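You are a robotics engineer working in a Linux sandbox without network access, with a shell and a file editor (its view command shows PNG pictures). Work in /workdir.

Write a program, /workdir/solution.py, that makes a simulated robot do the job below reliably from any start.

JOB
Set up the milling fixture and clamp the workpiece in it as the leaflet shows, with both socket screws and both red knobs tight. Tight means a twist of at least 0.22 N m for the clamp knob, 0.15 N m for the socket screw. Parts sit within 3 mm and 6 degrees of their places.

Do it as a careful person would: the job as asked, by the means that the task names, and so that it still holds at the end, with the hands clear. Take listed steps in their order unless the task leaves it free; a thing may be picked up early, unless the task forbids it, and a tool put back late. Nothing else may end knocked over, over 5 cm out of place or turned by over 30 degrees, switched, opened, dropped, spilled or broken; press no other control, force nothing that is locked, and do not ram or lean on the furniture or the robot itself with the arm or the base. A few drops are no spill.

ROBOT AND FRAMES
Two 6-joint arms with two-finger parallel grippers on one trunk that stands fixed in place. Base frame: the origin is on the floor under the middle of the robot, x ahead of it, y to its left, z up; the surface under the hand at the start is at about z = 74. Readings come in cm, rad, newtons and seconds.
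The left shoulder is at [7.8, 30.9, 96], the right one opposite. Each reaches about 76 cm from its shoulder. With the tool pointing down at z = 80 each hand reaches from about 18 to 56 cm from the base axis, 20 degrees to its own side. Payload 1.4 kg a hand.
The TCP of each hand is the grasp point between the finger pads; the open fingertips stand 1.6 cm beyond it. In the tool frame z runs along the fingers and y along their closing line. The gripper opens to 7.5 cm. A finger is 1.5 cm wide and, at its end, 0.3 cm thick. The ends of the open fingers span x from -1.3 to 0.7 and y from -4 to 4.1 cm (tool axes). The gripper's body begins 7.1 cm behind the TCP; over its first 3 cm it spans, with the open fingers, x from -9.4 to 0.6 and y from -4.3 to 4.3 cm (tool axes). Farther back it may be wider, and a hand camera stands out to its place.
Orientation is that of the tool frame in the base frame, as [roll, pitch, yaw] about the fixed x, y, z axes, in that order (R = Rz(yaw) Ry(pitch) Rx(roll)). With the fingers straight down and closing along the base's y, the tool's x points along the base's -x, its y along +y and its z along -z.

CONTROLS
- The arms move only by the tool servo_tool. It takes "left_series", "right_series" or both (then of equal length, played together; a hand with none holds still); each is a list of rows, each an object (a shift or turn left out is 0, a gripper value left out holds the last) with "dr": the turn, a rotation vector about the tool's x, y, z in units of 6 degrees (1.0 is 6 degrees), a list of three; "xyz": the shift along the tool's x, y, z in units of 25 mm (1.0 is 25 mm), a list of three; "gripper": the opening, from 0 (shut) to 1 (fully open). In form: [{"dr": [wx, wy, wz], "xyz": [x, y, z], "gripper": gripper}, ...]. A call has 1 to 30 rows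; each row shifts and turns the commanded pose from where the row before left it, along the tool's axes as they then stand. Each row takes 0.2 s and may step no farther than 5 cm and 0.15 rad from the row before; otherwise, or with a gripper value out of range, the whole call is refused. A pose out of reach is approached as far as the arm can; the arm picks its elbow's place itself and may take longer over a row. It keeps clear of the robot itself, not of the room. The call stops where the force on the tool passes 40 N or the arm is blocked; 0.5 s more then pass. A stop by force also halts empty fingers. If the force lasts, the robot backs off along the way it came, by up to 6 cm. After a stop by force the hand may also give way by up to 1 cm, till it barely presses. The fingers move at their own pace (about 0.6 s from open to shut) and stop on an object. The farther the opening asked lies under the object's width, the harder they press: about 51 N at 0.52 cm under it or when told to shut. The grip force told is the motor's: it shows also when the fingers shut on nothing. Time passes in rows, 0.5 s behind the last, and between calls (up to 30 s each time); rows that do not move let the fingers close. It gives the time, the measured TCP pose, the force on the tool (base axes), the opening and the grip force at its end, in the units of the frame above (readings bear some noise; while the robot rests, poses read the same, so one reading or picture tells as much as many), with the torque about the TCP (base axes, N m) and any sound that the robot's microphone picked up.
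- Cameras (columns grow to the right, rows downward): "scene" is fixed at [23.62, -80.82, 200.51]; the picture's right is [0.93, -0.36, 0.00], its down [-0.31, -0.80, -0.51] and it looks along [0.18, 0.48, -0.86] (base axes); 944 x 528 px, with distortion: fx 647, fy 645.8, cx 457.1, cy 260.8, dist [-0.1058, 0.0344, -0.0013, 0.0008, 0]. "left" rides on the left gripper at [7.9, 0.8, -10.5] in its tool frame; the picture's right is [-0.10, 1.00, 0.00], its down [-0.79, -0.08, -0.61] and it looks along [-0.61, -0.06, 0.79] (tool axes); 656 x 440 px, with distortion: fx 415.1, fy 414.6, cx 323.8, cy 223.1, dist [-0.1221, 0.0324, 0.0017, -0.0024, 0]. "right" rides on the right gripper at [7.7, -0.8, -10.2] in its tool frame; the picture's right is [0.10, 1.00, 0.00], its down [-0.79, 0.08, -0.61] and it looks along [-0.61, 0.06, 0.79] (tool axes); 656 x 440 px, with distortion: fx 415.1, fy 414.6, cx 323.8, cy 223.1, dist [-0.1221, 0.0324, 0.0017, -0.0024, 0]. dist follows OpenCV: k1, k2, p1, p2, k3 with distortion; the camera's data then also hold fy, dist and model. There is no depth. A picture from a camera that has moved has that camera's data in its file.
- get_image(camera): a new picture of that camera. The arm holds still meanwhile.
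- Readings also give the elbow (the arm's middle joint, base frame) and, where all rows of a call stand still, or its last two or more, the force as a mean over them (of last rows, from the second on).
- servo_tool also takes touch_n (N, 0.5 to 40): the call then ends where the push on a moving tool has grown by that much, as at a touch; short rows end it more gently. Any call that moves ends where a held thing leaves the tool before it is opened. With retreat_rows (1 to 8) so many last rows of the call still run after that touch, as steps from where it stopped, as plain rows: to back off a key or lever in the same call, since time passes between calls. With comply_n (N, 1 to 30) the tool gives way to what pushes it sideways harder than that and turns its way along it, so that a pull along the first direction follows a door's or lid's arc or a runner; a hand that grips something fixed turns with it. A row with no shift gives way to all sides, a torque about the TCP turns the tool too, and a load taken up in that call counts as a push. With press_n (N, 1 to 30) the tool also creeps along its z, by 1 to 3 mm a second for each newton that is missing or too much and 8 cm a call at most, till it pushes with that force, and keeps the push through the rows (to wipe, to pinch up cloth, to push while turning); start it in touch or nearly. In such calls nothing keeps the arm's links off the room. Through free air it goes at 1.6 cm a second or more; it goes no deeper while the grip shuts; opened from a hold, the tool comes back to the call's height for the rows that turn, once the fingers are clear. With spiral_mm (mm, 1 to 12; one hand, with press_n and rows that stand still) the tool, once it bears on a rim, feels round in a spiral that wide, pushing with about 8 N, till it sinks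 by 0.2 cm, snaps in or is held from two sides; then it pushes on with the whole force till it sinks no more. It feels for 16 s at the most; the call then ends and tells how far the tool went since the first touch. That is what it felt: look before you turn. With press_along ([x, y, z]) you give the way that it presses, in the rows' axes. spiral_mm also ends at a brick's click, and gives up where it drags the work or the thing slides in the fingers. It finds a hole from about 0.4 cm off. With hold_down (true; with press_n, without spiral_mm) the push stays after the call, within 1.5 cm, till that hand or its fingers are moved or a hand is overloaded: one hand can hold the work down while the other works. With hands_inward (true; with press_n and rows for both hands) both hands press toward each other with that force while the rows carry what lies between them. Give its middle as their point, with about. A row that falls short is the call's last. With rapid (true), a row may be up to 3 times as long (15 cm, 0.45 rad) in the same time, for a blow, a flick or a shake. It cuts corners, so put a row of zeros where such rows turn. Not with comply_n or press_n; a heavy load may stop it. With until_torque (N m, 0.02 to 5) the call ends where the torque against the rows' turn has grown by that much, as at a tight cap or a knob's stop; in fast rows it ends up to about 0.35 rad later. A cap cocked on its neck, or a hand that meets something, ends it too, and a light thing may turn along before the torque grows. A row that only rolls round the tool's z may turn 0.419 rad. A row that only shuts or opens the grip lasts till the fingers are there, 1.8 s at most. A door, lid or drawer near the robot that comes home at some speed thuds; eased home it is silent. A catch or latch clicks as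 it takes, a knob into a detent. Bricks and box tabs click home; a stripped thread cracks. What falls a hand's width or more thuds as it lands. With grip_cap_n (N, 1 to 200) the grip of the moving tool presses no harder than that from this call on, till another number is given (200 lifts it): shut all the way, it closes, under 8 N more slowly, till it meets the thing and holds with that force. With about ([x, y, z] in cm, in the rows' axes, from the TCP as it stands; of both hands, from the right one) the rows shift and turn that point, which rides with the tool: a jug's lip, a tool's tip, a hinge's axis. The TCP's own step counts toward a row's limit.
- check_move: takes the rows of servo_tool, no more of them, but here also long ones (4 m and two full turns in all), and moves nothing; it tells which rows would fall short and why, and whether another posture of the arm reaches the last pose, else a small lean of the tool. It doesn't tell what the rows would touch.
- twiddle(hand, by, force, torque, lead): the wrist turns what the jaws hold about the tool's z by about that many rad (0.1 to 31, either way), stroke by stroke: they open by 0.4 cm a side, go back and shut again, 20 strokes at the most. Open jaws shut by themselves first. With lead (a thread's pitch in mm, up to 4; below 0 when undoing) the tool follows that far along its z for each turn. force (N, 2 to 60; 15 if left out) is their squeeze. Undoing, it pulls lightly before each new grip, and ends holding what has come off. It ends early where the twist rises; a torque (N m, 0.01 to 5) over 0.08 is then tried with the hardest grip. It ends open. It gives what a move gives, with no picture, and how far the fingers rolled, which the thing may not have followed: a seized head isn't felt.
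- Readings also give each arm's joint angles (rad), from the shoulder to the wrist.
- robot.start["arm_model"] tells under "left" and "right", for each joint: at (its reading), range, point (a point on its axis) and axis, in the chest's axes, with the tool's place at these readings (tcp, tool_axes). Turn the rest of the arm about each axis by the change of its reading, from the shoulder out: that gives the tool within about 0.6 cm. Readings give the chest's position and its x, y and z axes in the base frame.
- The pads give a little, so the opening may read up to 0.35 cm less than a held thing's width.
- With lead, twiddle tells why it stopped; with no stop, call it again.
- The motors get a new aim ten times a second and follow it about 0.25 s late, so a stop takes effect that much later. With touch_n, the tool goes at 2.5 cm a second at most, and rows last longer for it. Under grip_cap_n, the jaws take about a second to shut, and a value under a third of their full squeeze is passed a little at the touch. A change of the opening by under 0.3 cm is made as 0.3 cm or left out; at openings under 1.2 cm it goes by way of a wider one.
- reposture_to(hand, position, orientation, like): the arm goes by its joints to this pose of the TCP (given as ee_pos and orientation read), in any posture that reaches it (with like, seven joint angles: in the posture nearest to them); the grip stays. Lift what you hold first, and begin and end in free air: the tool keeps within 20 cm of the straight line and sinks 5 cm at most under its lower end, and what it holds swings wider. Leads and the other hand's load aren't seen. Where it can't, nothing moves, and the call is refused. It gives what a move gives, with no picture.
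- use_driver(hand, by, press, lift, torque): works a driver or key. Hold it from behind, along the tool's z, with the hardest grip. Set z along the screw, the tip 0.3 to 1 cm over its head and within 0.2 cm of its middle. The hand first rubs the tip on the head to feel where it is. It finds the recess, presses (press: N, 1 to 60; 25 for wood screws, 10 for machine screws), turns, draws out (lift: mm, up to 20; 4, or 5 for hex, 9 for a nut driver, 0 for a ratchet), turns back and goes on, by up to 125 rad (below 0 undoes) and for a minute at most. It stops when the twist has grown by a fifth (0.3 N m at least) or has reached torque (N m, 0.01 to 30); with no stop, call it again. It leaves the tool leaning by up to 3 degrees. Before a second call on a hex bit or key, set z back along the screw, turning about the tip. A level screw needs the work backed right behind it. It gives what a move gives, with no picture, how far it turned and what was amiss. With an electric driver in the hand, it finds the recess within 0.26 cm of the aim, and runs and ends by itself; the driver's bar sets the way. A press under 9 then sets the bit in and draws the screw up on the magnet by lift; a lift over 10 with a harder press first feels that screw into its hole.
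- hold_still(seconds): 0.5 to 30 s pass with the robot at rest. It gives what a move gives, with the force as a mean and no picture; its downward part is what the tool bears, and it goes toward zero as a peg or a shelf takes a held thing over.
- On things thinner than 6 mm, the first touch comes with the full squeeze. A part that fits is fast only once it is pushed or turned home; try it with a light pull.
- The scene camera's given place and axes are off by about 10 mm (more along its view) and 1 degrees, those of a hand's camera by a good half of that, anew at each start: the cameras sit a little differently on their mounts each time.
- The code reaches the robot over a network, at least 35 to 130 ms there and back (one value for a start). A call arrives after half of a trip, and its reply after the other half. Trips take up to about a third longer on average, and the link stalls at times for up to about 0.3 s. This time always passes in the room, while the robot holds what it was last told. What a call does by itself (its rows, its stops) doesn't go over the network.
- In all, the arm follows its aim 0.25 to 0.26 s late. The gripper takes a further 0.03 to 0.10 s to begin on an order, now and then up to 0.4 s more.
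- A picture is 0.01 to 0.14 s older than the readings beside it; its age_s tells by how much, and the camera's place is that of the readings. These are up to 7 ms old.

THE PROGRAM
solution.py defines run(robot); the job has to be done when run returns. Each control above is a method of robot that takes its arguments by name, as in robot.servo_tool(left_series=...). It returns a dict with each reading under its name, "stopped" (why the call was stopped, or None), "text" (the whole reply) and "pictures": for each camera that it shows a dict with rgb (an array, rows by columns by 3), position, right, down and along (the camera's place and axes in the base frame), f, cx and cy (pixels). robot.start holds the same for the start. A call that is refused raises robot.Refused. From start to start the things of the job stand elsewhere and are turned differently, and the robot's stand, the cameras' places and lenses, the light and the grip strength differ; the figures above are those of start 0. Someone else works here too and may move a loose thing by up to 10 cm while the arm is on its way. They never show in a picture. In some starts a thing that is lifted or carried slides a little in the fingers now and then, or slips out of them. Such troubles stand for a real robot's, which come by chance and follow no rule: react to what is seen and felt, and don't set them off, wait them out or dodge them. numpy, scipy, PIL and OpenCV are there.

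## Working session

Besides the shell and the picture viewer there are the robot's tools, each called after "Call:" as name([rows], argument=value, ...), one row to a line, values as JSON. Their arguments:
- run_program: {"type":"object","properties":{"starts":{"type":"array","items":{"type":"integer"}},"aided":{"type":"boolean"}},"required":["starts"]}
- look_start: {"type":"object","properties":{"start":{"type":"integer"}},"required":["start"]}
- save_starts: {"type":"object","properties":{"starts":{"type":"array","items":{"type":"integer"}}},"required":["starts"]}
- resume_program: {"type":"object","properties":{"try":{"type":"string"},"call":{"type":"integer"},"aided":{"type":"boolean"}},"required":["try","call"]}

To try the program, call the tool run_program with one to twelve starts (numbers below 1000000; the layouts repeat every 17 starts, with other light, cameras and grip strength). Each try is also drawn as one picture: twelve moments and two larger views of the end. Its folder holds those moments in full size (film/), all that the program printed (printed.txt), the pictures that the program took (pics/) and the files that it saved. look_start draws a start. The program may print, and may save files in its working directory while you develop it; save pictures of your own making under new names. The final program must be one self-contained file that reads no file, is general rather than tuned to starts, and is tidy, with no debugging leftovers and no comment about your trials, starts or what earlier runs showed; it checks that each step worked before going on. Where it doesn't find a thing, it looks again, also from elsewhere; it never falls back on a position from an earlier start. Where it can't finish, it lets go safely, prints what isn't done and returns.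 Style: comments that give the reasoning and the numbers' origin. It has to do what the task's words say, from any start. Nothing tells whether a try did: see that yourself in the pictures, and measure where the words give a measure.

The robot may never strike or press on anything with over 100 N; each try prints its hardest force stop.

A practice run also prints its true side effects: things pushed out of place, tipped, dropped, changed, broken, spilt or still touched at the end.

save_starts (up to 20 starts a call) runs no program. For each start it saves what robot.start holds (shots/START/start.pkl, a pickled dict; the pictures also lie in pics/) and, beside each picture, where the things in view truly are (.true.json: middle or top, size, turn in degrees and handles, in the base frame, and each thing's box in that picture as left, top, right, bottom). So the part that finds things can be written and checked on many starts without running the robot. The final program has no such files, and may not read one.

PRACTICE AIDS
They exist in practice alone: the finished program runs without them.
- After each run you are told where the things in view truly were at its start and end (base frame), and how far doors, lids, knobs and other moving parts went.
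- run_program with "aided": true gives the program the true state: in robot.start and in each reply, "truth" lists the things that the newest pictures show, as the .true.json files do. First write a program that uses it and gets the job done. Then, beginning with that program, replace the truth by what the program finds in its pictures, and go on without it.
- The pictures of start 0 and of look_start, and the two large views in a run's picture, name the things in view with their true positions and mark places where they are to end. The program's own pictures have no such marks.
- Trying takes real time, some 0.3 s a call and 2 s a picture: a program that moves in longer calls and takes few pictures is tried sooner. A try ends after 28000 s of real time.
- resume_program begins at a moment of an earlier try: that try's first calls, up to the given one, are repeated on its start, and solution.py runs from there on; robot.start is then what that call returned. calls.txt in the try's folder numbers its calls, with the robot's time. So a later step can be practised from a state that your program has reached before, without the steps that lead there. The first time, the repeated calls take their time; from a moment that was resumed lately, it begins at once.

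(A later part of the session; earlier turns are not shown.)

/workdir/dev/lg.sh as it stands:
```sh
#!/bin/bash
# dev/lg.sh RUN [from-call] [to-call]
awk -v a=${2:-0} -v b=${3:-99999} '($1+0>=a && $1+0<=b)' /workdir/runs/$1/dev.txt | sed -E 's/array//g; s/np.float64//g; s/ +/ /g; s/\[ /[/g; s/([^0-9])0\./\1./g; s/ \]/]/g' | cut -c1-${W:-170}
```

```bash
cd /workdir; cat dev/src/90_job.py; cat dev/t37.py; cat dev/e13.py; cat dev/rec.py
```

```text
# --------------------------------------------------------------------------- the job

class Job(Turner):
    def __init__(self, robot):
        super().__init__(robot)
        self.seats = [seat for step in leaflet_steps() for seat in step]
        DEV['cell'] = self
        self.done = []                      # the seats whose parts are in and, if threaded, tight

    def loose(self, shape):
        return [thing for thing in self.things if thing.shape is shape and all(seat.part is not thing for seat in self.seats)]

    def astray(self, shape):
        """The loose things of a kind that are on the plate."""
        return [thing for thing in self.loose(shape) if self.plate.distance(thing.middle[None])[0] < thing.middle[2] + .1]

    def look_around(self):
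        views = self.get_bearings()
        KEEP('views', (self, views))
        self.things.append(find_leaflet(views))
        self.things += survey(views, self.things, TABLE_MIDDLE, TABLE_HALF)
        self.surveyed = True

    def next_move(self, seat, attempt):
        """A move toward filling a seat, or None. What can hardly be gripped where it lies is slid elsewhere first."""
        # What lies on the plate is in the way there, so it goes first.
        for shape in PARTS:
            if shape is not seat.shape and (move := fetch(self, sources(self, self.astray(shape), np.inf))):
                return move
        for loose in (self.astray(seat.shape)[:1], self.loose(seat.shape)):
            for worst in (7 + attempt, np.inf) if loose else ():
                if (starts := sources(self, loose, worst)) and (move := plan(self, seat, starts) or fetch(self, starts)):
                    return move
                for thing in loose:
                    steady = thing.shape in FLAT or abs(thing.T[2, 2]) < .9        # what stands would topple
                    if (steady or np.isinf(worst)) and (move := slide_plan(self, thing)):
                        return move
        return None

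    def look_again(self, shape, everywhere):
        """Nothing of a kind is found or within reach: perhaps the pictures have misled."""
        for thing in self.loose(shape):
            self.look_for(thing)
        if everywhere or not self.loose(shape):
            self.search(TABLE_MIDDLE, 70)
        if not self.loose(shape):
            self.ghosts = []

    def carry_out(self, move):
        """Make a move; tells whether that has filled its seat."""
        arm, thing = move.arm, move.thing
        try:
            try:
                if isinstance(move, Slide):
                    self.shove(move)
                elif self.take(move):
                    if not move.seat:
                        self.lay_down(move)
                    else:
                        self.insert(move, self.seats[0].part if thing.shape is SCREW else None)
                        return self.is_seated(move.seat, thing)
            except Dropped:
                raise
            except Trouble as trouble:
                LOG('TROUBLE', trouble)
                arm.failures.append((move.end if arm.held else move.start) @ move.grip)
                self.rise(arm, 2)
                if arm.held:
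                    self.put_aside(arm)
        except Dropped as trouble:
            LOG('TROUBLE', trouble)
            thing.T, arm.held = arm.part(), None
            self.rise(arm, 3)
            if move.seat and norm((thing.T - move.seat.T)[:2, 3]) < 1:      # it may have fallen into its place
                thing.T = nearest_twin(thing.shape, move.seat.at(move.seat.start), thing.T)
                if self.is_seated(move.seat, thing, felt=False):
                    return True
            self.look_for(thing)
        return False

    def fill(self, seat):
        looks = 0
        for attempt in range(24):
            if not (move := self.next_move(seat, attempt)):
                if (looks := looks + 1) > 4:
                    raise Trouble(f"the {seat.shape.name} is " + ("out of reach" if self.loose(seat.shape) else "not found"))
                self.look_again(seat.shape, looks > 2)
                continue
            if self.carry_out(move):
                seat.part = move.thing
                if seat.shape in (PIN, BUTTON, POST, WORKPIECE):
                    self.marks.append(move.thing)
            if seat.shape is SCREW and move.seat and not self.block_is_usable():
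                raise Upset("the setting block doesn't stay in its place")
            if seat.part:
                return
        raise Trouble(f"the {seat.shape.name} couldn't be fitted")

    def block_is_usable(self):
        """Whether each screw that is in goes through the block, and the others could draw it to its place."""
        return self.locate_block(self.seats[0].part) and all(
            norm(block_hole(self.seats[0].part, seat) - seat.T[:2, 3]) < (.7 if seat.part else 2) for seat in self.seats[1:3])

    def mount_block(self):
        """The block and both screws, which keep it from swinging while one of them is tightened."""
        for _ in range(4):
            try:
                for seat in self.seats[:3]:
                    if not seat.part:
                        checkpoint(self, seat.shape.name)
                        self.fill(seat)
                return
            except Upset as trouble:
                LOG('TROUBLE', trouble)
                for seat in self.seats[:3]:
                    seat.part = None
        raise Trouble("the setting block doesn't stay in its place")

    def tighten(self, seat):
        """Screw a seat's part tight. One whose thread doesn't catch is set in anew."""
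        for last in (False, False, True):
            try:
                return self.screw_in(seat)
            except Trouble as trouble:
                LOG('TROUBLE', trouble)
                if last:
                    raise
                self.rise(self.working, 3)
            if not seat.caught:
                part, seat.part = seat.part, None
                self.look_for(part)
                self.fill(seat)

    def work(self):
        """The leaflet's steps, in their order."""
        self.mount_block()
        for seat in self.seats:
            if seat in self.done:
                continue
            if not seat.part:
                checkpoint(self, seat.shape.name)
                self.fill(seat)
            if seat.shape in TIGHT:
                checkpoint(self, 'turn')
                self.tighten(seat)
            self.done.append(seat)

    def stand_clear(self):
        """Put down what a hand still holds, and take the hand away from the work."""
        if arm := self.working:
            with contextlib.suppress(Trouble):
                if arm.held:
                    self.put_aside(arm)
            with contextlib.suppress(Trouble):
                self.park(arm)

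    def report(self):
        missing = [("tighten" if seat.part else "fit") + " the " + seat.shape.name for seat in self.seats if seat not in self.done]
        print("Not done: " + ", ".join(missing) if missing else "The fixture is set up and the workpiece is clamped.")


def run(robot):
    job = Job(robot)
    try:
        job.look_around()
        job.work()
    except (Trouble, robot.Refused) as trouble:
        print("Giving up:", trouble)
    finally:
        checkpoint(job, 'end')
        job.stand_clear()
        job.report()
from data import *
import time
c=ck('039_start48',884)
t=c.loose(PIN)[0]; P=t.middle.copy(); T0=t.T
for ang in range(120,271,15):
    way=np.array([np.cos(rad(ang)),np.sin(rad(ang)),0]); out=[]
    for arm in c.arms:
        for opening in (0,):
            spots=level(P[:2],1.1)-np.outer([1,1.4],way)
            cost,tool,stroke=sliding_grip(c,arm,opening,t,spots,spots[0]+3*way)
            out.append('%s %.1f lean %.0f slack %.2f'%(arm.side[0],cost,np.degrees(np.arccos(-tool[2,2])),arm.slack(arm.angles(tool))) if np.isfinite(cost) else '-')
    t.T=PIN.resting(turn(2,rad(ang))@PIN.rests[1],level(P[:2]+2.4*way[:2],TABLE))
    st=sources(c,[t],np.inf); s=[('%.1f'%(x.costs+x.own).min(), np.isfinite(x.costs).sum(), norm(x.T-t.T).max()>.01) for x in st]
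    t.T=T0
    print(ang,out,'then',s)
_run=run
def run(robot):
    if robot.start.get('t',1)==0:
        robot=Rec(robot); return guarded(robot,lambda:_run(robot))
    robot,c=resumed(robot,*eval(open('/workdir/dev/from.txt').read()))
    def job():
        c.work(); checkpoint(c,'end'); c.stand_clear(); c.report()
    guarded(robot,job)
CPU={}
def timed(f,name):
    def g(*a,**k):
        t=time.process_time()
        try: return f(*a,**k)
        finally: c=CPU.setdefault(name,[0,0]); c[0]+=time.process_time()-t; c[1]+=1
    return g
for _n in 'survey find_leaflet plan sources slide_plan fetch recognise register fit_in_hand route landings LOG checkpoint match_holes'.split(): globals()[_n]=timed(globals()[_n],_n)
for _c,_ns in ((Cell,'viewpoints'),(Turner,'best_sweep'),(Calibration,'solve'),(Arm,'send')):
    for _n in _ns.split(): setattr(_c,_n,timed(getattr(_c,_n),_n))
_dump=Rec.dump
def _d(self):
    import resource
    DEV['lines'].append('99999 CPU %.0f rss %d '%(time.process_time(),resource.getrusage(0).ru_maxrss/1024)+' '.join(f'{k}:{v[0]:.0f}/{v[1]}' for k,v in CPU.items())); _dump(self)
Rec.dump=_d
import pickle, time, os, sys, traceback, io
np.set_printoptions(precision=2, suppress=True, linewidth=200)
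class Rec:
    """dev only: logs replies"""
    def __init__(self, robot, first=0):
        self.r=robot; self.Refused=robot.Refused; self.start=robot.start; self.log=[]; self.last=robot.start; self.first=first; self.pics=0; DEV['robot']=self
    def __getattr__(self, name):
        if name.startswith('__') or name in ('r','log'): raise AttributeError(name)
        def call(**k):
            try: x=getattr(self.r,name)(**k)
            except self.Refused as e:
                self.log.append((name,k,'REFUSED '+str(e))); LOG('REFUSED',name,e); raise
            y={a:b for a,b in x.items() if a!='pictures'}
            y['pictures']={c:{a:b for a,b in p.items() if a!='rgb'} for c,p in (x.get('pictures') or {}).items()}
            self.log.append((name,k,y))
            if 't' in x: self.last=x
            self.reply=x
            if x.get('stopped'): LOG('    STOPPED',x['stopped'])
            return x
        return call
    @property
    def n(self): return self.first+sum(not isinstance(x[2],str) for x in self.log)
    def dump(self):
        pickle.dump((dict(self.start),self.log),open('log.pkl','wb')); open('dev.txt','w').write('\n'.join(DEV['lines'])+'\n')
DEV={'lines':[],'robot':None,'pic':0}
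def _names():
    out={}
    for k,v in globals().items():
        if isinstance(v,Shape) or (isinstance(v,type) and v.__module__==Shape.__module__): out[id(v)]=k
    return out
def dumps(x):
    names=_names(); f=io.BytesIO()
    class P(pickle.Pickler):
        def persistent_id(self,o):
            if isinstance(o,Rec): return 'ROBOT'
            if isinstance(o,View): o.__dict__.pop('image',None); o.__dict__.pop('open',None)
            return names.get(id(o))
    P(f).dump(x); return f.getvalue()
def loads(b,robot=None):
    class U(pickle.Unpickler):
        def persistent_load(self,k): return robot if k=='ROBOT' else globals()['Arm' if k=='_c' else k]
    return U(io.BytesIO(b)).load()
def checkpoint(x,tag=''):
    n=DEV['robot'].n; open(f'ck_{n}.pkl','wb').write(dumps(x)); LOG(f'== ck {n} {tag}')
def LOG(*a,view=None,things=()):
    r=DEV['robot']
    if r is None: return
    line=f"{r.n:4d} {r.last.get('t',0):6.0f} "+' '.join(f'{x:.2f}' if isinstance(x,float) else str(x) for x in a)
    if view is not None:
        DEV['pic']+=1; tr=TRUTH(things[0]) if things else None
        if tr is not None: line+=f" ERR{(things[0].middle-tr[0]).round(2)} y{tr[1]:.0f} t{tr[2]:.0f}"; view.truth=tr
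        line+=f" #{DEV['pic']}"
        im=cv2.resize(view.rgb,None,fx=2,fy=2,interpolation=cv2.INTER_CUBIC); im=(255*(im/255.)**.7).astype(np.uint8)
        for t in things:
            for u,v in shown_edges(view,t)[1]*2+.5: im[max(int(v),0):int(v)+2,max(int(u),0):int(u)+2]=(255,0,255)
        u,v=(view.project([things[0].middle])[0]*2).astype(int) if things else view.size
        u,v=np.clip(u,260,im.shape[1]-260),np.clip(v,220,im.shape[0]-220)
        im=np.ascontiguousarray(im[v-220:v+220,u-260:u+260]); cv2.putText(im,f"#{DEV['pic']}",(5,20),0,.7,(255,255,0),2)
        cv2.imwrite(f"o_{DEV['pic']}.jpg",im[:,:,::-1])
        open(f"v_{DEV['pic']}.pkl",'wb').write(dumps((view,things)))
    DEV['lines'].append(line)
def guarded(robot,f):
    try: f()
    except Exception as e: LOG(traceback.format_exc()[-900:]); print(repr(e))
    finally: robot.dump()
def KEEP(name,x):
    if DEV['robot'] is not None: open(f"{name}_{DEV['robot'].n}.pkl",'wb').write(dumps(x))
def resumed(robot,run,n):
    robot=Rec(robot,n); c=loads(open(f'/workdir/runs/{run}/ck_{n}.pkl','rb').read(),robot); DEV['cell']=c; return robot,c
ORIGIN={0:(47,-5),1:(47,5),2:(42,-15),3:(52,-10),4:(42,-10),5:(42,-5),6:(52,-5),7:(47,-10),8:(47,-15),9:(52,0),10:(47,-5),11:(47,5),12:(52,-10),14:(52,-10),13:(42,-5),15:(42,0),16:(47,0)}
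def TRUTH(thing):
    """true middle (plate frame), yaw, tilt of the nearest thing of that kind"""
    r=DEV['robot']; t=r.reply.get('truth') if r and hasattr(r,'log') and r.log else None
    if not t: return None
    t=t['things'] if isinstance(t,dict) else t
    c=DEV.get('cell'); o=-c.arms[0].stand[:3,:3].T@c.arms[0].stand[:3,3]
    o=min((np.r_[x-.3,y,76] for x,y in ORIGIN.values()),key=lambda p:norm(p-o))
    own=[(np.array(x['centre'])-o,x['yaw'],x['tilt']) for x in t if x['name'].split()[-1]==thing.shape.name.split()[-1] and ('block' not in x['name'] or x['name']==thing.shape.name)]
    return min(own,key=lambda x:norm(x[0]-thing.middle)) if own else None
def auto(robot,*options):
    """resume from whichever (run, call) has this start's readings"""
    for run,n in options:
        st,log=pickle.load(open(f'/workdir/runs/{run}/log.pkl','rb')); rs=[x[2] for x in log if not isinstance(x[2],str)]
        first=int(open(f'/workdir/runs/{run}/dev.txt').read().split()[-1]) if 0 else 0
        if any('t' in r and abs(r['t']-robot.start['t'])<.3 and norm(np.subtract(r['left_ee_pos'],robot.start['left_ee_pos']))+norm(np.subtract(r['right_ee_pos'],robot.start['right_ee_pos']))<.5 for r in rs if 't' in robot.start): return resumed(robot,run,n)
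    raise KeyError(list(robot.start))
def BOTH(seat):
    """true screw and block, from the seat"""
    a=TRUTH(Thing(SCREW,seat.at(.3))); b=TRUTH(Thing(BLOCK,pose(level(TAPPED_HOLES.mean(0)))))
    s=f'S{a[0]-level(seat.T[:2,3])-1.5*EZ}t{a[2]:.0f}' if a else ''
    return s+(f' B{(b[0]-level(TAPPED_HOLES.mean(0),.8))}y{wrap(b[1]-90,180):.0f}t{b[2]:.0f}' if b else '')
def KEEP(name,x):
    if DEV['robot'] is not None and name=='search' and DEV.setdefault('kept',0)<4: DEV['kept']+=1; open(f"{name}_{DEV['robot'].n}.pkl",'wb').write(dumps(x))
```

```bash
cd /workdir; cat dev/src/80_hands.py
```

```text
# --------------------------------------------------------------------------- taking and placing parts

def nearest_twin(shape, T, like):
    """Of the poses that look like T, the one that is turned least from `like`."""
    if shape.folds and not (shape is KNOB and T[2, 3] > 4):     # on its stud a knob may be turned anyhow
        copies = twins(shape, T)
        return copies[(copies[:, :3, :3] * like[:3, :3]).sum((1, 2)).argmax()]
    axis = np.cross(like[:3, 2], T[:3, 2])
    return pose(T[:3, 3], rot(unit(axis) * np.arctan2(norm(axis), like[:3, 2] @ T[:3, 2])) @ like[:3, :3])


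def levelled(thing):
    """The thing's pose, turned about its middle into the nearest way in which it can rest."""
    R = thing.T[:3, :3]
    if thing.shape.folds:
        up = max((rest[2] for rest in thing.shape.rests), key=lambda up: up @ R[2])
    else:
        height = min((rest[2, 2] for rest in thing.shape.rests), key=lambda z: abs(z - R[2, 2]))
        up = np.r_[unit(R[2, :2]) * np.sqrt(max(1 - height ** 2, 0)), height]
    axis = np.cross(R @ up, EZ)
    return about(thing.middle, rot(unit(axis) * np.arcsin(min(norm(axis), 1)))) @ thing.T


def at_height(view, thing, z):
    """A fitted thing's pose, levelled and moved along the line of sight till its underside is at z."""
    sight = thing.middle - view.camera[:3, 3]
    return shifted(levelled(thing), sight * (z + thing.shape.middle[2] - thing.middle[2]) / sight[2])


def block_hole(block, seat):
    """The block's hole that belongs to a screw's seat, as the block lies."""
    holes = apply(block.T, level(np.array(BLOCK.holes)[:, :2]))
    return holes[norm(holes - seat.T[:3, 3]).argmin(), :2]


def believable(shape):
    """The least quality of a true fit; bare steel shows poorly."""
    return .33 if shape.colour == "steel" else .45


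class Hands(Cell):
    """Takes loose parts and puts them down or into their seats."""

    def __init__(self, robot):
        super().__init__(robot)
        self.marks = list(self.studs)       # the things whose places are exact

    def others(self, thing):
        return [other for other in self.things if other is not thing]

    def register(self, view, near, guide=None):
        """Mend a view on the fixed things or, if it is given, on a loose guide alone."""
        marks = [guide] if guide else self.marks
        return register(view, marks, [other for other in self.others(self.plate) if other not in marks], near, not guide)

    def sight(self, view, thing):
        """The quality and the best fit of a loose thing in a close view."""
        if self.plate.distance(thing.middle[None])[0] < 5:
            self.register(view, thing.middle)
        others = self.others(thing)
        fits = recognise(view, thing, 2, support(thing.middle, others), others)
        LOG('sight', thing.shape.name, view.arm.side, DEV['plan'], f'lean {np.degrees(np.arccos(-view.tool[2,2])):.0f}', 'q', np.array([f[0] for f in fits[:3]]), 'off', fits[0][1].middle - thing.middle, view=view, things=[fits[0][1]])
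        return fits[0]

    def reach_down(self, arm, T):
        """From over a grip's pose, bring the open fingers down round the part."""
        tips = apply(T, [[0, 0, 1.3]])[0]
        now = lambda: apply(arm.tool(), [[0, 0, 1.3]])[0]
        over = shifted(T, EZ * (now()[2] - tips[2] - .4))
        for _ in range(3):
            if norm(gap(over, arm.tool())[:2]) > .25:
                arm.slide(over)
        arm.slide(shifted(T, .8 * EZ))
        arm.poise(T, tips, .6, .11, .05)
        for _ in range(3):
            if now()[2] > tips[2] + .12:
                arm.lower(now(), tips[2] - .05)

    def find_again(self, move):
        """Look at a move's thing from over its grip; gives the grip's pose, or None if the plan no longer holds."""
        arm, thing, shape = move.arm, move.thing, move.thing.shape
        over = shifted(move.start @ move.grip, hover(shape, thing.T) * EZ)
        self.approach(arm, over)
        quality, seen = self.sight(arm.look(), thing)
        if quality < believable(shape):     # from so near, much of it may be out of the picture
            quality, seen = self.sight(self.close_look(thing.middle, min(shape.radius, 5)), thing)
            if quality < believable(shape):
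                self.ghosts.append(thing)
                self.look_for(thing)
                return None
            self.approach(arm, over)
        planned, thing.T = thing.T, levelled(seen)
        start = nearest_twin(shape, thing.T, planned) @ inv(planned) @ move.start
        off, T = gap(start, move.start), start @ move.grip
        if norm(off[:3]) < 1 and norm(off[3:]) < .2 and arm.slack(arm.angles(T)) > .015:
            return T
        arm.failures.append(move.start @ move.grip)     # so that it isn't always seen from this side
        return None

    def take(self, move):
        """Pick a move's thing up; tells whether the hand has it."""
        arm = move.arm
        arm.grip(move.width + TAKE_GAPE)
        if (T := self.find_again(move)) is None:
            return False
        self.reach_down(arm, T)
        miss = gap(inv(T) @ arm.tool(), np.eye(4))
        arm.grip(0)
        LOG('  grip miss', miss[:3], 'opening', arm.opening)
        if not move.width - .5 < arm.opening < move.width + .45:
            arm.failures.append(T)
            arm.grip(max(arm.opening, move.width) + .5)
            arm.grip(move.width + TAKE_GAPE)
            self.rise(arm, hover(move.thing.shape, move.start))
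            return False
        arm.held, arm.width = move.thing, move.width
        arm.grasp = inv(nudged(np.eye(4), miss * [1, 0, 1, 0, 1, 0])) @ inv(move.grip)
        self.rise(arm, 3.5)
        return True

    def shove(self, move):
        """Slide a move's thing over the table, and see where it has got to."""
        arm, thing = move.arm, move.thing
        arm.grip(move.width)
        if (T := self.find_again(move)) is None:
            return
        self.slid_from.append(thing.T)
        self.reach_down(arm, shifted(T, .3 * EZ))
        low = shifted(T, -move.press * EZ)
        if move.press:
            arm.lower(arm.tool()[:3, 3], low[2, 3])
        LOG('  pressed', gap(arm.tool(), T)[:3], arm.force)
        arm.goal = arm.angles(low)
        arm.follow(arm.line(shifted(low, move.stroke + unit(move.stroke) * move.press / 2), .5))
        LOG('  slid', move.stroke, gap(arm.tool(), T)[:3], arm.force, 'want', move.end[:2, 3], np.degrees(gap(move.end, move.start)[5]))
        thing.T = move.end
        self.rise(arm, 4)
        self.look_for(thing)

    def rise(self, arm, height):
        arm.goal = arm.q
        path = arm.line(shifted(arm.tool(), height * EZ), .6)
        if arm.slack(path).min() < .02:
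            path = arm.chain.raised(arm.goal, np.linspace(0, height, 5)[1:])
        arm.follow(path)
        arm.resync()

    def inspect(self, arm, seat=None, guide=None, least=0.):
        """Look at the part in the hand and, over a seat, at the plate. Tips under `least` rad are passed over."""
        view, thing = arm.look(), arm.held
        thing.T = view.tool @ arm.grasp
        share, grasp = fit_in_hand(view, thing.shape, arm.grasp, in_front(view, thing, self.things))
        change = gap(grasp, arm.grasp) * [1, 1, 1, 57, 57, 57]
        if share > .4 and norm(gap(grasp, arm.grasp)[3:]) >= least:
            arm.grasp = grasp
        thing.T = view.tool @ arm.grasp
        fit = self.register(view, seat.at(seat.entry)[:3, 3], guide) if seat else (0, 0)
        thing.T = view.tool @ arm.grasp
        LOG(f'  hand {share:.2f}', change[[0, 2, 4]], f'reg {fit[0]} {fit[1]:.2f}', arm.shift, 'at', thing.T[:3, 3] - seat.at(seat.entry)[:3, 3] if seat else '', view=view, things=[thing] + ([guide] if guide else self.marks if seat else []))
        return view

    def let_go(self, arm, height):
        """Open as wide as there is room for, so that the rising fingers don't brush the part."""
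        thing, arm.held = arm.held, None
        arm.step(np.zeros(6))
        tool, things = shifted(arm.tool(), .3 * EZ)[None], self.obstacles(arm, [thing])
        gapes = [gape for gape in (2.2, 1.4) if cramp(arm, tool, hand_balls(min(arm.width + gape, FULL_OPENING)), things)[0] < 2]
        arm.grip(arm.width + .3)        # a part that is let go at once, under strain, jumps
        arm.grip(arm.width + max(gapes, default=LEAVE_GAPE))
        self.rise(arm, height)

    def lay_down(self, move):
        arm, thing = move.arm, move.thing
        self.approach(arm, shifted(move.end @ inv(arm.grasp), 1.3 * EZ))
        self.inspect(arm)
        end = nearest_twin(thing.shape, move.end, thing.T)
        arm.poise(end @ inv(arm.grasp), end[:3, 3], .8, .3, .1)
        arm.lower(arm.part()[:3, 3], end[2, 3] - .4)
        thing.T = arm.part()
        LOG('  laid', gap(thing.T, end))
        thing.T = shifted(levelled(thing), EZ * (end[2, 3] - thing.T[2, 3]))
        self.let_go(arm, hover(thing.shape, thing.T))

    def line_up(self, arm, seat, place, guide):
        """Poise the held part over a place; it is looked at again if it had far to go."""
        # The arc slants. A screw takes it half and half, or it would drag the loose block along.
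        # The camera may look along a screw and misjudge its height, so it hovers higher.
        depth, height = (.25, 1.5) if seat.shape is SCREW else (.1, .8)
        for _ in range(3):
            self.inspect(arm, seat, guide)
            before = arm.part()
            entry = nearest_twin(seat.shape, pose(level(place, seat.entry - depth), seat.T[:3, :3]), before)
            arm.poise(entry @ inv(arm.grasp), entry[:3, 3], height, yaw=.012 if seat.shape.folds in (1, 2) else .05)
            LOG('  poise', *DEV['poise'])
            moved = gap(arm.part(), before)
            if norm(moved[:2]) < .8 and norm(moved[3:]) < .07:
                return

    def sink(self, arm, seat):
        """Lower the poised part into its guide; tells whether it is down."""
        height = lambda: arm.part()[2, 3]
        inside = lambda: height() < max(seat.entry - .35, seat.release + .2)
        arm.lower(arm.part()[:3, 3], max(seat.entry - .7, seat.aim))
        # On a rim, the part is rubbed round till it finds its way; so it is where it jams.
        for size in (.03, .045):
            LOG('  probe', arm.part()[:3, 3] - seat.at(seat.entry)[:3, 3], arm.force)
            if inside():
                break
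            arm.wiggle(size)
        if not inside():
            return False
        if height() > seat.release + .15:
            arm.slide(shifted(arm.tool(), EZ * (seat.aim - height())), learn=False)
            for size in (.04, .07):
                LOG('  down', arm.part()[:3, 3] - seat.at(seat.release)[:3, 3], arm.force)
                if height() < seat.release + .3:
                    break
                arm.step(np.zeros(6))       # pressed hard, it would not stir
                arm.wiggle(size)
                arm.slide(shifted(arm.tool(), EZ * (seat.aim - height())), learn=False)
        # A part that slides up between the fingers feels the same as one that goes in.
        self.inspect(arm)
        return (height() < max(seat.entry - min(1, (seat.entry - seat.release) / 2), seat.release + .45)
                and (seat.shape is BLOCK or norm((arm.part() - seat.T)[:2, 3]) < .55))

    def sink_screw(self, arm, seat, place):
        """Let the poised screw down into the block's hole at `place`; tells whether it may drop from there.

        It is never pressed: it would tip in the fingers, and the loose block with it. So it goes
        down by stairs, the wrist taking back the slant of each.
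        """
        tip = lambda: arm.part()[:3, 3]

        def stair(place):
            aim = level(place, max(tip()[2] - .25, seat.release))
            arm.poise(shifted(arm.tool(), aim - tip()), aim, 0, .08, .2)
            arm.lower(tip(), max(tip()[2] - .6, seat.release))
            LOG('  stair', DEV['poise'][0], tip() - level(seat.T[:2, 3]), arm.force, BOTH(seat))

        arm.lower(tip(), seat.entry - .5)
        LOG('  probe', tip() - level(seat.T[:2, 3]), arm.force, BOTH(seat))
        heights = [np.inf, np.inf, tip()[2]]
        while heights[-1] > seat.release + .3:
            if heights[-1] > heights[-3] - .2:
                # It stands on the block's top, which tells how far it truly sticks out of the fingers.
                arm.grasp = arm.grasp @ pose(EZ * np.clip(seat.entry - tip()[2], -.5, .5))
                return False
            stair(place)
            heights.append(tip()[2])
        for _ in range(3):      # deep in the block, it can draw that to its place
            self.inspect(arm, seat, least=.12)      # with the shank hidden, its fit is 4 degrees unsure
            if norm((tip() - seat.T[:3, 3])[:2]) < .17 or tip()[2] > seat.entry - .5:
                break
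            stair(seat.T[:2, 3])
        return arm.part()[2, 2] > .97 and tip()[2] < seat.entry - .7

    def square_up(self, arm, seat):
        """Nothing guides the block. But once it stands on the plate, a picture tells its place exactly."""
        for _ in range(3):
            view, block = self.inspect(arm, seat), arm.held
            block.T = shifted(block.T, (at_height(view, block, 0) - levelled(block))[:3, 3])
            arm.grasp, goal = inv(view.tool) @ block.T, nearest_twin(BLOCK, seat.T, block.T)
            off = gap(block.T, goal)
            LOG('  square', off[:3], np.degrees(off[5]))
            if norm(off[:2]) < .11 and abs(off[5]) < rad(1.7):
                return
            self.rise(arm, 1)
            arm.poise(goal @ inv(arm.grasp), goal[:3, 3], .8, yaw=.012)
            arm.lower(arm.part()[:3, 3], seat.aim)

    def insert(self, move, guide):
        """Bring the held part down into its seat and let it go; a screw goes through the block, its `guide`."""
        arm, thing, seat = move.arm, move.thing, move.seat
        place = block_hole(guide, seat) if guide else seat.T[:2, 3]
        over = seat.entry + (2 if seat.shape is SCREW else 1.4)
        self.approach(arm, shifted(move.end, level(place, over) - move.end[:3, 3]) @ inv(arm.grasp))
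        for offset in (0, 0, .25, -.25, .45):       # cm along the line of sight, which the camera judges worst
            aim = place + offset * unit((arm.tool() @ arm.eye)[:2, 3] - place)
            self.line_up(arm, seat, aim, guide)
            if self.sink_screw(arm, seat, aim) if guide else self.sink(arm, seat):
                break
            self.rise(arm, max(over - .3 - arm.part()[2, 3], .5))
        else:
            raise Trouble(f"the {thing.shape.name} won't go in")
        if seat.shape is BLOCK:
            self.square_up(arm, seat)
        thing.T = nearest_twin(thing.shape, seat.at(seat.start), arm.part())
        self.let_go(arm, seat.entry - seat.release + 2)
        if guide: LOG('  let go', BOTH(seat))

    def put_aside(self, arm):
        """Lay the held part on the table, wherever its grip allows."""
        move = Move(arm.held, arm.part(), arm, inv(arm.grasp), arm.width, None)
        for _, move.end in landings(self, move)[:100:10]:
            try:
                return self.lay_down(move)
            except Dropped:
                raise
            except Trouble:
                if not arm.held:
                    return
        raise Trouble(f"there is nowhere to put the {move.thing.shape.name}")

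    def is_seated(self, seat, thing, felt=True):
        """Whether pictures show the thing in its seat: one from where the hand is, in doubt two more.

        It is fitted at the seat's height, so one that stands too high shows as shifted. A guided
        part is either in its guide or far off; the block has only the pictures to go by.
        """
        shape, others, T, recognised = thing.shape, self.others(thing), thing.T, False
        for elevation in (1.4, 1.3, 1.2) if shape is BLOCK else (None, 1., .7):
            view = self.close_look(thing.middle, min(shape.radius, 4), elevation) if elevation else self.working.look()
            self.register(view, thing.middle)
            quality, seen = recognise(view, Thing(shape, T), 0, (), others)[0]
            seen.T = at_height(view, seen, T[2, 3])
            off = gap(nearest_twin(shape, seen.T, T), T)
            LOG('  check', quality, off[:2], np.degrees(off[5]), view=view, things=[seen])
            if quality > believable(shape):
                thing.T = seen.T if shape in (BLOCK, STRAP) else T
                if norm(off[:2]) < (.25 if shape is BLOCK else .45) and (abs(off[5]) < rad(3.5) or shape.folds not in (1, 2)):
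                    return True
                thing.T, recognised = seen.T, True
        if recognised or not felt:
            return False
        # It was `felt` to go in. If pictures show it nowhere else either, it is merely hard to see.
        found = [other for other in self.look_for(thing) if other.shape is shape]
        if all(norm(other.middle - thing.middle) < 1.5 for other in found):
            self.things = [other for other in self.things if other not in found] + [thing]
            return True
        return False

    def locate_block(self, block):
        """See where the block lies on the plate, as work on a screw may push it; tells whether it lies there at all."""
        for elevation in (1.4, 1.2):
            view = self.close_look(block.middle, 4, elevation)
            self.register(view, block.middle)
            quality, seen = recognise(view, block, 2, [0], self.others(block))[0]
            LOG('  block', quality, seen.T[:2, 3] - TAPPED_HOLES.mean(0), seen.T[2, 2], view=view, things=[seen])
            if quality > believable(BLOCK) and seen.T[2, 2] > .9:
                block.T = at_height(view, seen, 0)
                return True
        self.look_for(block)
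        return False

    def look_for(self, thing):
        """Forget a thing that isn't where it was, and search as far as it may have been moved or have rolled."""
        self.things.remove(thing)
        known = len(self.things)
        self.search(thing.middle, 12)
        return self.things[known:]
```

```bash
cd /workdir; cat dev/src/75_cell.py; python3 dev/t37.py
```

```text
# --------------------------------------------------------------------------- the two arms at the table

FOLDED = -.1        # with the upper arm leaning farther back, the robot may find its own body in the way


class Cell:
    """The arms and what is known of their surroundings; moves them and takes pictures."""

    def __init__(self, robot):
        self.robot = robot
        self.random = np.random.default_rng(0)
        self.arms = [Arm(robot, side) for side in ("right", "left")]
        self.calibration = Calibration(self.arms)
        self.lens = {arm.side: View(arm, robot.start["pictures"][arm.side]) for arm in self.arms}
        self.plate = Thing(PLATE, pose())
        self.studs = [Thing(STUD, pose(level(place))) for place in STUDS]
        self.things = [self.plate, *self.studs]
        self.ghosts, self.slid_from, self.surveyed = [], [], False
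        self.working = None                 # the arm that is out over the table

    def other(self, arm):
        return self.arms[arm is self.arms[0]]

    def obstacles(self, arm, without=()):
        things = self.things if self.surveyed else [Thing(UNSEEN, arm.stand)]
        return [Thing(TRUNK, arm.stand)] + [thing for thing in things if thing not in without and thing is not arm.held]

    def body(self, arm):
        """An arm as an obstacle for the other one."""
        middles = np.linspace(*apply(arm.stand, arm.chain.joints(arm.q))[1:3], 4)
        pieces = [block("black", *zip(p - 5, p + 5)) for p in middles]
        return [Thing(Shape("arm", pieces), pose()), Thing(HAND, arm.tool())]

    def room(self, arm, q):
        """Clearance of the arm, with what it holds, at joint angles q (n x 6)."""
        balls = hand_balls(arm.opening)
        if arm.held:
            balls = np.vstack([balls, np.pad(apply(arm.grasp, arm.held.shape.skin), ((0, 0), (0, 1)))])
        return clearance(*arm_balls(arm, q, balls), self.obstacles(arm) + self.body(self.other(arm)))

    def way(self, arm, goal):
        """Joint angles that lead to the goal: straight over the things or, failing that, by some detour."""
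        room_at = functools.partial(self.room, arm)
        if (way := route(arm, arm.goal, goal, room_at)) is not None:
            return way
        for _ in range(40):
            via = arm.chain.raised((arm.goal + goal) / 2 + self.random.normal(0, .35, 6), 8.)
            if arm.slack(via) > .1 and via[1] > FOLDED and room_at(via[None])[0] > 2:
                legs = [route(arm, *ends, room_at) for ends in ((arm.goal, via), (via, goal))]
                if all(leg is not None for leg in legs):
                    return np.vstack(legs)
        raise NoWay("there is no free way for the arm")

    def travel(self, arm, goal):
        for _ in range(3):
            way = self.way(arm, goal)
            fading = np.exp(-norm(goal - arm.goal))     # what was learnt holds only near where it was
            arm.trim, arm.shift = arm.trim * fading, arm.shift * fading
            stopped = arm.follow(way)
            arm.resync()
            if not stopped:
                return
            LOG('TROUBLE travel stopped')
            arm.follow(arm.chain.raised(arm.goal, np.array([2., 4])))
            arm.resync()
        raise NoWay("the arm is stopped on its way")

    def park(self, arm):
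        """Put the hand beside the robot, where it is in nobody's way."""
        heading = 1.15 * arm.out
        place = arm.chain.base + 27 * np.array([np.cos(heading), np.sin(heading), 0]) + 4 * EZ
        self.travel(arm, arm.chain.angles(pose(place, attitude(heading, 0))))

    def go(self, arm, goal):
        """Travel, after the other arm has made room."""
        if self.working is not arm:
            if self.working:
                self.park(self.working)
            self.working = arm
        self.travel(arm, goal)

    def approach(self, arm, T):
        """Travel to just over a pose, since quick moves overshoot by a centimetre, and come down slowly."""
        self.go(arm, arm.chain.raised(arm.angles(T), 1.8))
        arm.slide(T)

    def viewpoints(self, arm, targets, distances, tilts, count=1500):
        """Random safe joint angles from which the camera faces one of the targets."""
        between = lambda low, high: self.random.uniform(low, high, count)
        target = targets[self.random.integers(len(targets), size=count)]
        outward = target - apply(arm.stand, [arm.chain.base])
        R = attitude(np.arctan2(outward[:, 1], outward[:, 0]) + between(-.9, .9), between(*tilts), between(-1.3, 1.3))
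        # The fingers cover the picture's lower half, so the target is put into the upper one.
        sight = unit(np.c_[between(-.25, .25), between(-.35, -.05), np.ones(count)]) * between(*distances)[:, None]
        sight = apply(arm.eye, sight)
        q = arm.angles(pose(target - (R @ sight[..., None])[..., 0], R))
        q = q[(arm.slack(q) > .1) & (q[:, 1] > FOLDED)]
        things = self.obstacles(arm)
        return q[clearance(*arm_balls(arm, q, hand_balls(arm.opening)), things, TABLE + 5) > 2] if len(q) else q

    def sees(self, arm, q, X):
        """Which points the camera would have in its picture, beside the fingers (n x m)."""
        lens = self.lens[arm.side]
        lens.opening = arm.opening
        return sample(lens.free(25), lens.pixels(apply(inv(arm.tool(q) @ arm.eye), X)), cv2.INTER_NEAREST) > 0

    def tour(self, arm, stops):
        """Take a picture at each of the joint angles, always going to the nearest next."""
        stops, views = list(stops), []
        while stops:
            with contextlib.suppress(NoWay):
                self.go(arm, stops.pop(int(np.argmin([abs(q - arm.goal).max() for q in stops]))))
                views.append(arm.look())
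        return views

    def overview(self, arm, spots, times, distances):
        """Pictures that show each of the spots several times, as far as the arm can see them."""
        spots = spots[norm(spots - apply(arm.stand, [arm.chain.base])) < 84]
        if not len(spots):
            return []
        q = self.viewpoints(arm, spots, distances, (-.6, .3), 4000)
        sight = (arm.tool(q) @ arm.eye)[:, None, :3, 3] - spots
        shown = self.sees(arm, q, spots) & (norm(sight) < distances[1] + 10) & (unit(sight)[..., 2] > .6)
        wanted, stops = np.full(len(spots), times), []
        while len(q) and (shown @ wanted).max() > min(5, len(spots) / 10):
            best = (shown @ wanted).argmax()
            stops.append(q[best])
            wanted = np.maximum(wanted - shown[best], 0)
            shown[abs(q - q[best]).max(1) < .25] = False
        return self.tour(arm, stops)

    def close_look(self, place, radius, elevation=1.4):
        """A picture of a place from nearby, from as nearly `elevation` rad over the horizon as can be."""
        X = place + np.vstack([radius * circle(8), [[0, 0, 0]]])
        options = []
        for arm in self.arms:
            q = self.viewpoints(arm, place[None], (14, 22), (-.8, .7), 3000)
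            q = q[self.sees(arm, q, X).all(1)] if len(q) else q
            if len(q):
                sight = (arm.tool(q) @ arm.eye)[:, :3, 3] - place
                cost = (3 * abs(np.arcsin(unit(sight)[:, 2]) - elevation) + .1 * norm(sight) + .3 * abs(q - arm.goal).max(1)
                        - .1 * self.sees(arm, q, level(HOLES[norm(level(HOLES) - place) < 12])).sum(1) + 2 * (arm is not self.working))
                for k in cost.argsort()[:12]:
                    hidden = np.any([thing.hides(place + sight[k], X) & (thing.distance(X) > .3) for thing in self.things], 0)
                    options.append((cost[k] + 3 * hidden.mean(), arm, q[k]))
        for _, arm, q in sorted(options, key=lambda option: option[0]):
            if views := self.tour(arm, [q]):
                return views[0]
        raise Trouble("a place can't be looked at")

    def learn_from(self, view):
        """Add a picture to the calibration, if the plate is found in it by its holes."""
        camera = match_holes(view)
        if camera is not None:
            camera, information, good, share = fit_camera(view, camera, PLATE_EDGES, (6, 6, 5, 4, 3, 3, 2, 2, 2), 1.8)
            if good > 90 and share > .55:
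                self.calibration.add(view, camera, information)
                return True
        return False

    def calibrate(self, arm, wanted=12):
        """Look at the plate from postures as different as can be."""
        edges = PLATE_EDGES[::4, :3]
        for _ in range(3):
            known = [arm.true(links) for links, _, _ in self.calibration.sights[arm.side]]
            missing = max(wanted - len(known), 8 - sum(q[1:4].sum() < 3.1 for q in known))
            if missing <= 0:
                return
            q = self.viewpoints(arm, level(HOLES[2:6]), (20, 38), (-.2, .8), 5000)
            q = q[self.sees(arm, q, edges).mean(1) > .7]
            stops = []
            for _ in range(missing):
                stops.append(q[norm(q[:, None] - np.array(known + stops + [arm.goal])).min(1).argmax()])
            for view in self.tour(arm, stops):
                self.learn_from(view)
            self.calibration.solve()
        if len(self.calibration.sights[arm.side]) < wanted // 2:
            raise Trouble("the plate can't be seen well enough")

    def get_bearings(self):
        """Take the overview and calibrate both arms; gives the overview's pictures."""
        for arm in sorted(self.arms, key=lambda arm: -arm.out * arm.tool()[1, 3]):
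            arm.grip(FULL_OPENING)
            self.park(arm)
        views = []
        for arm in self.arms:
            half = apply(arm.stand, corners(np.arange(22, 82, 3), arm.out * np.arange(-6, 72, 3), [74]))
            own = self.overview(arm, half, 2, (28, 46))
            self.calibration.tips[arm.side] = fingertip_pixels(own)
            if not sum(self.learn_from(view) for view in own) + len(views):
                raise Trouble("the plate isn't found")
            self.calibration.solve()
            self.calibrate(arm)
            arm.table = table_colour(own)
            views += own
        return views

    def search(self, middle, radius):
        """Look round a place for the things that are missing."""
        steps = np.arange(-radius, radius + 1, 2.5)
        spots = level(middle[:2], TABLE) + corners(steps, steps, [0])
        spots = spots[(norm(spots[:, :2] - middle[:2]) < radius + 1) & (abs(spots[:, :2] - TABLE_MIDDLE) < TABLE_HALF).all(1)]
        away = [norm(spots - apply(arm.stand, [arm.chain.base])) - 10 * (arm is self.working) for arm in self.arms]
        views = []
        for arm, own in sorted(zip(self.arms, (away[0] <= away[1], away[0] > away[1])), key=lambda x: x[0] is not self.working):
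            if own.any():
                arm.grip(FULL_OPENING)
                views += self.overview(arm, spots[own], 3, (20, 34))
        low, high = spots.min(0)[:2] - 2, spots.max(0)[:2] + 2
        self.things += survey(views, self.things, (low + high) / 2, (high - low) / 2, self.ghosts)
        KEEP('search', (self, views, (low + high) / 2, (high - low) / 2))


120 ['r 1.9 lean 58 slack 0.16', 'l 4.8 lean 62 slack 0.06'] then []
135 ['r 2.3 lean 58 slack 0.13', '-'] then []
150 ['r 2.9 lean 62 slack 0.12', '-'] then []
165 ['r 4.1 lean 62 slack 0.08', '-'] then []
180 ['r 4.9 lean 62 slack 0.08', 'l 5.1 lean 62 slack 0.06'] then []
195 ['-', 'l 3.4 lean 62 slack 0.11'] then []
210 ['-', 'l 2.7 lean 62 slack 0.13'] then []
225 ['r 6.1 lean 62 slack 0.04', 'l 2.4 lean 62 slack 0.16'] then []
240 ['r 3.9 lean 58 slack 0.09', 'l 2.1 lean 58 slack 0.12'] then []
255 ['r 2.7 lean 62 slack 0.13', 'l 2.2 lean 58 slack 0.15'] then []
270 ['r 2.1 lean 58 slack 0.13', 'l 2.3 lean 62 slack 0.24'] then []
```

```bash
cd /workdir; W=150 dev/lg.sh 039_start48 880 1400 | head -90
```

```text
 884 1446 check .66 [. .] .00 ERR[. . .05] y165 t0 #24
 884 1446 == ck 884 shoulder pin
 889 1484 sight shoulder pin right cost 18.6 r0 lean 58 q [.72 .72 .33] off [.06 .09 .05] ERR[.04 .03 .1] y-116 t0 #25
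 895 1494 grip miss [.28 .22 .08] opening .00
 904 1537 sight shoulder pin right cost 18.9 r0 lean 58 q [.52 .12 .07] off [1.56 3.46 -1.2] ERR[-.1 -.31 -.] y155 t90 #26
 913 1566 sight shoulder pin left slide 35.4 lean 58 q [.45 .4 .2] off [.1 .29 -.13] ERR[-. -.02 -.13] y155 t90 #27
 913 1566 TROUBLE a place can't be looked at
 919 1582 sight shoulder pin left slide 35.4 lean 58 q [.45 .26 .17] off [.11 .28 -.12] ERR[.01 -.03 -.12] y155 t90 #28
 919 1582 TROUBLE a place can't be looked at
 925 1600 sight shoulder pin left slide 35.4 lean 59 q [.47 .39 .18] off [.05 .27 -.11] ERR[-.05 -.04 -.11] y155 t90 #29
 930 1618 sight shoulder pin left slide 35.0 lean 59 q [.48 .48 .1] off [-. . -.02] ERR[-.05 -.04 -.13] y155 t90 #30
 934 1625 pressed [-.13 -.08 -.13] [-.4 1. 1.7]
 935 1627 slid [-1.75 -3.03 .] [-1.62 -3.12 .29] [4.4 -.7 -.9] want [19.82 6.4] .00
 949 1650 survey 
1077 1837 survey 
1210 2032 survey r pin:.48[21.4 8.8]
1215 2058 sight shoulder pin left slide 36.6 lean 58 q [.56 .56 .18] off [.1 -.07 -.21] ERR[.07 -.1 -.21] y139 t90 #31
1221 2068 pressed [-.06 .11 -.03] [-1.5 -.4 .8]
1222 2070 slid [-1.09 -4.06 .] [-.79 -4.02 .43] [-4.7 2.3 2.] want [19.34 4.37] -.00
1239 2102 survey r pin:.40[22.2 7.4]
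1246 2129 survey r pin:.44[22.5 7.5]
1372 2309 survey 
1377 2325 sight shoulder pin left slide 45.8 lean 63 q [.26 .26 .13] off [-.14 -.15 .09] ERR[.14 -.14 .09] y-29 t90 #32
1377 2325 TROUBLE a place can't be looked at
1383 2338 sight shoulder pin left slide 45.8 lean 62 q [.49 .48 .15] off [-.11 -.07 -.21] ERR[.17 -.06 -.21] y-29 t90 #33
1388 2347 pressed [.02 -.17 .4] [-1.4 .2 .5]
1389 2349 slid [-1.75 -3.03 .] [-1.79 -2.8 -.07] [1.7 -.7 -1.9] want [20. 3.23] -.00
```

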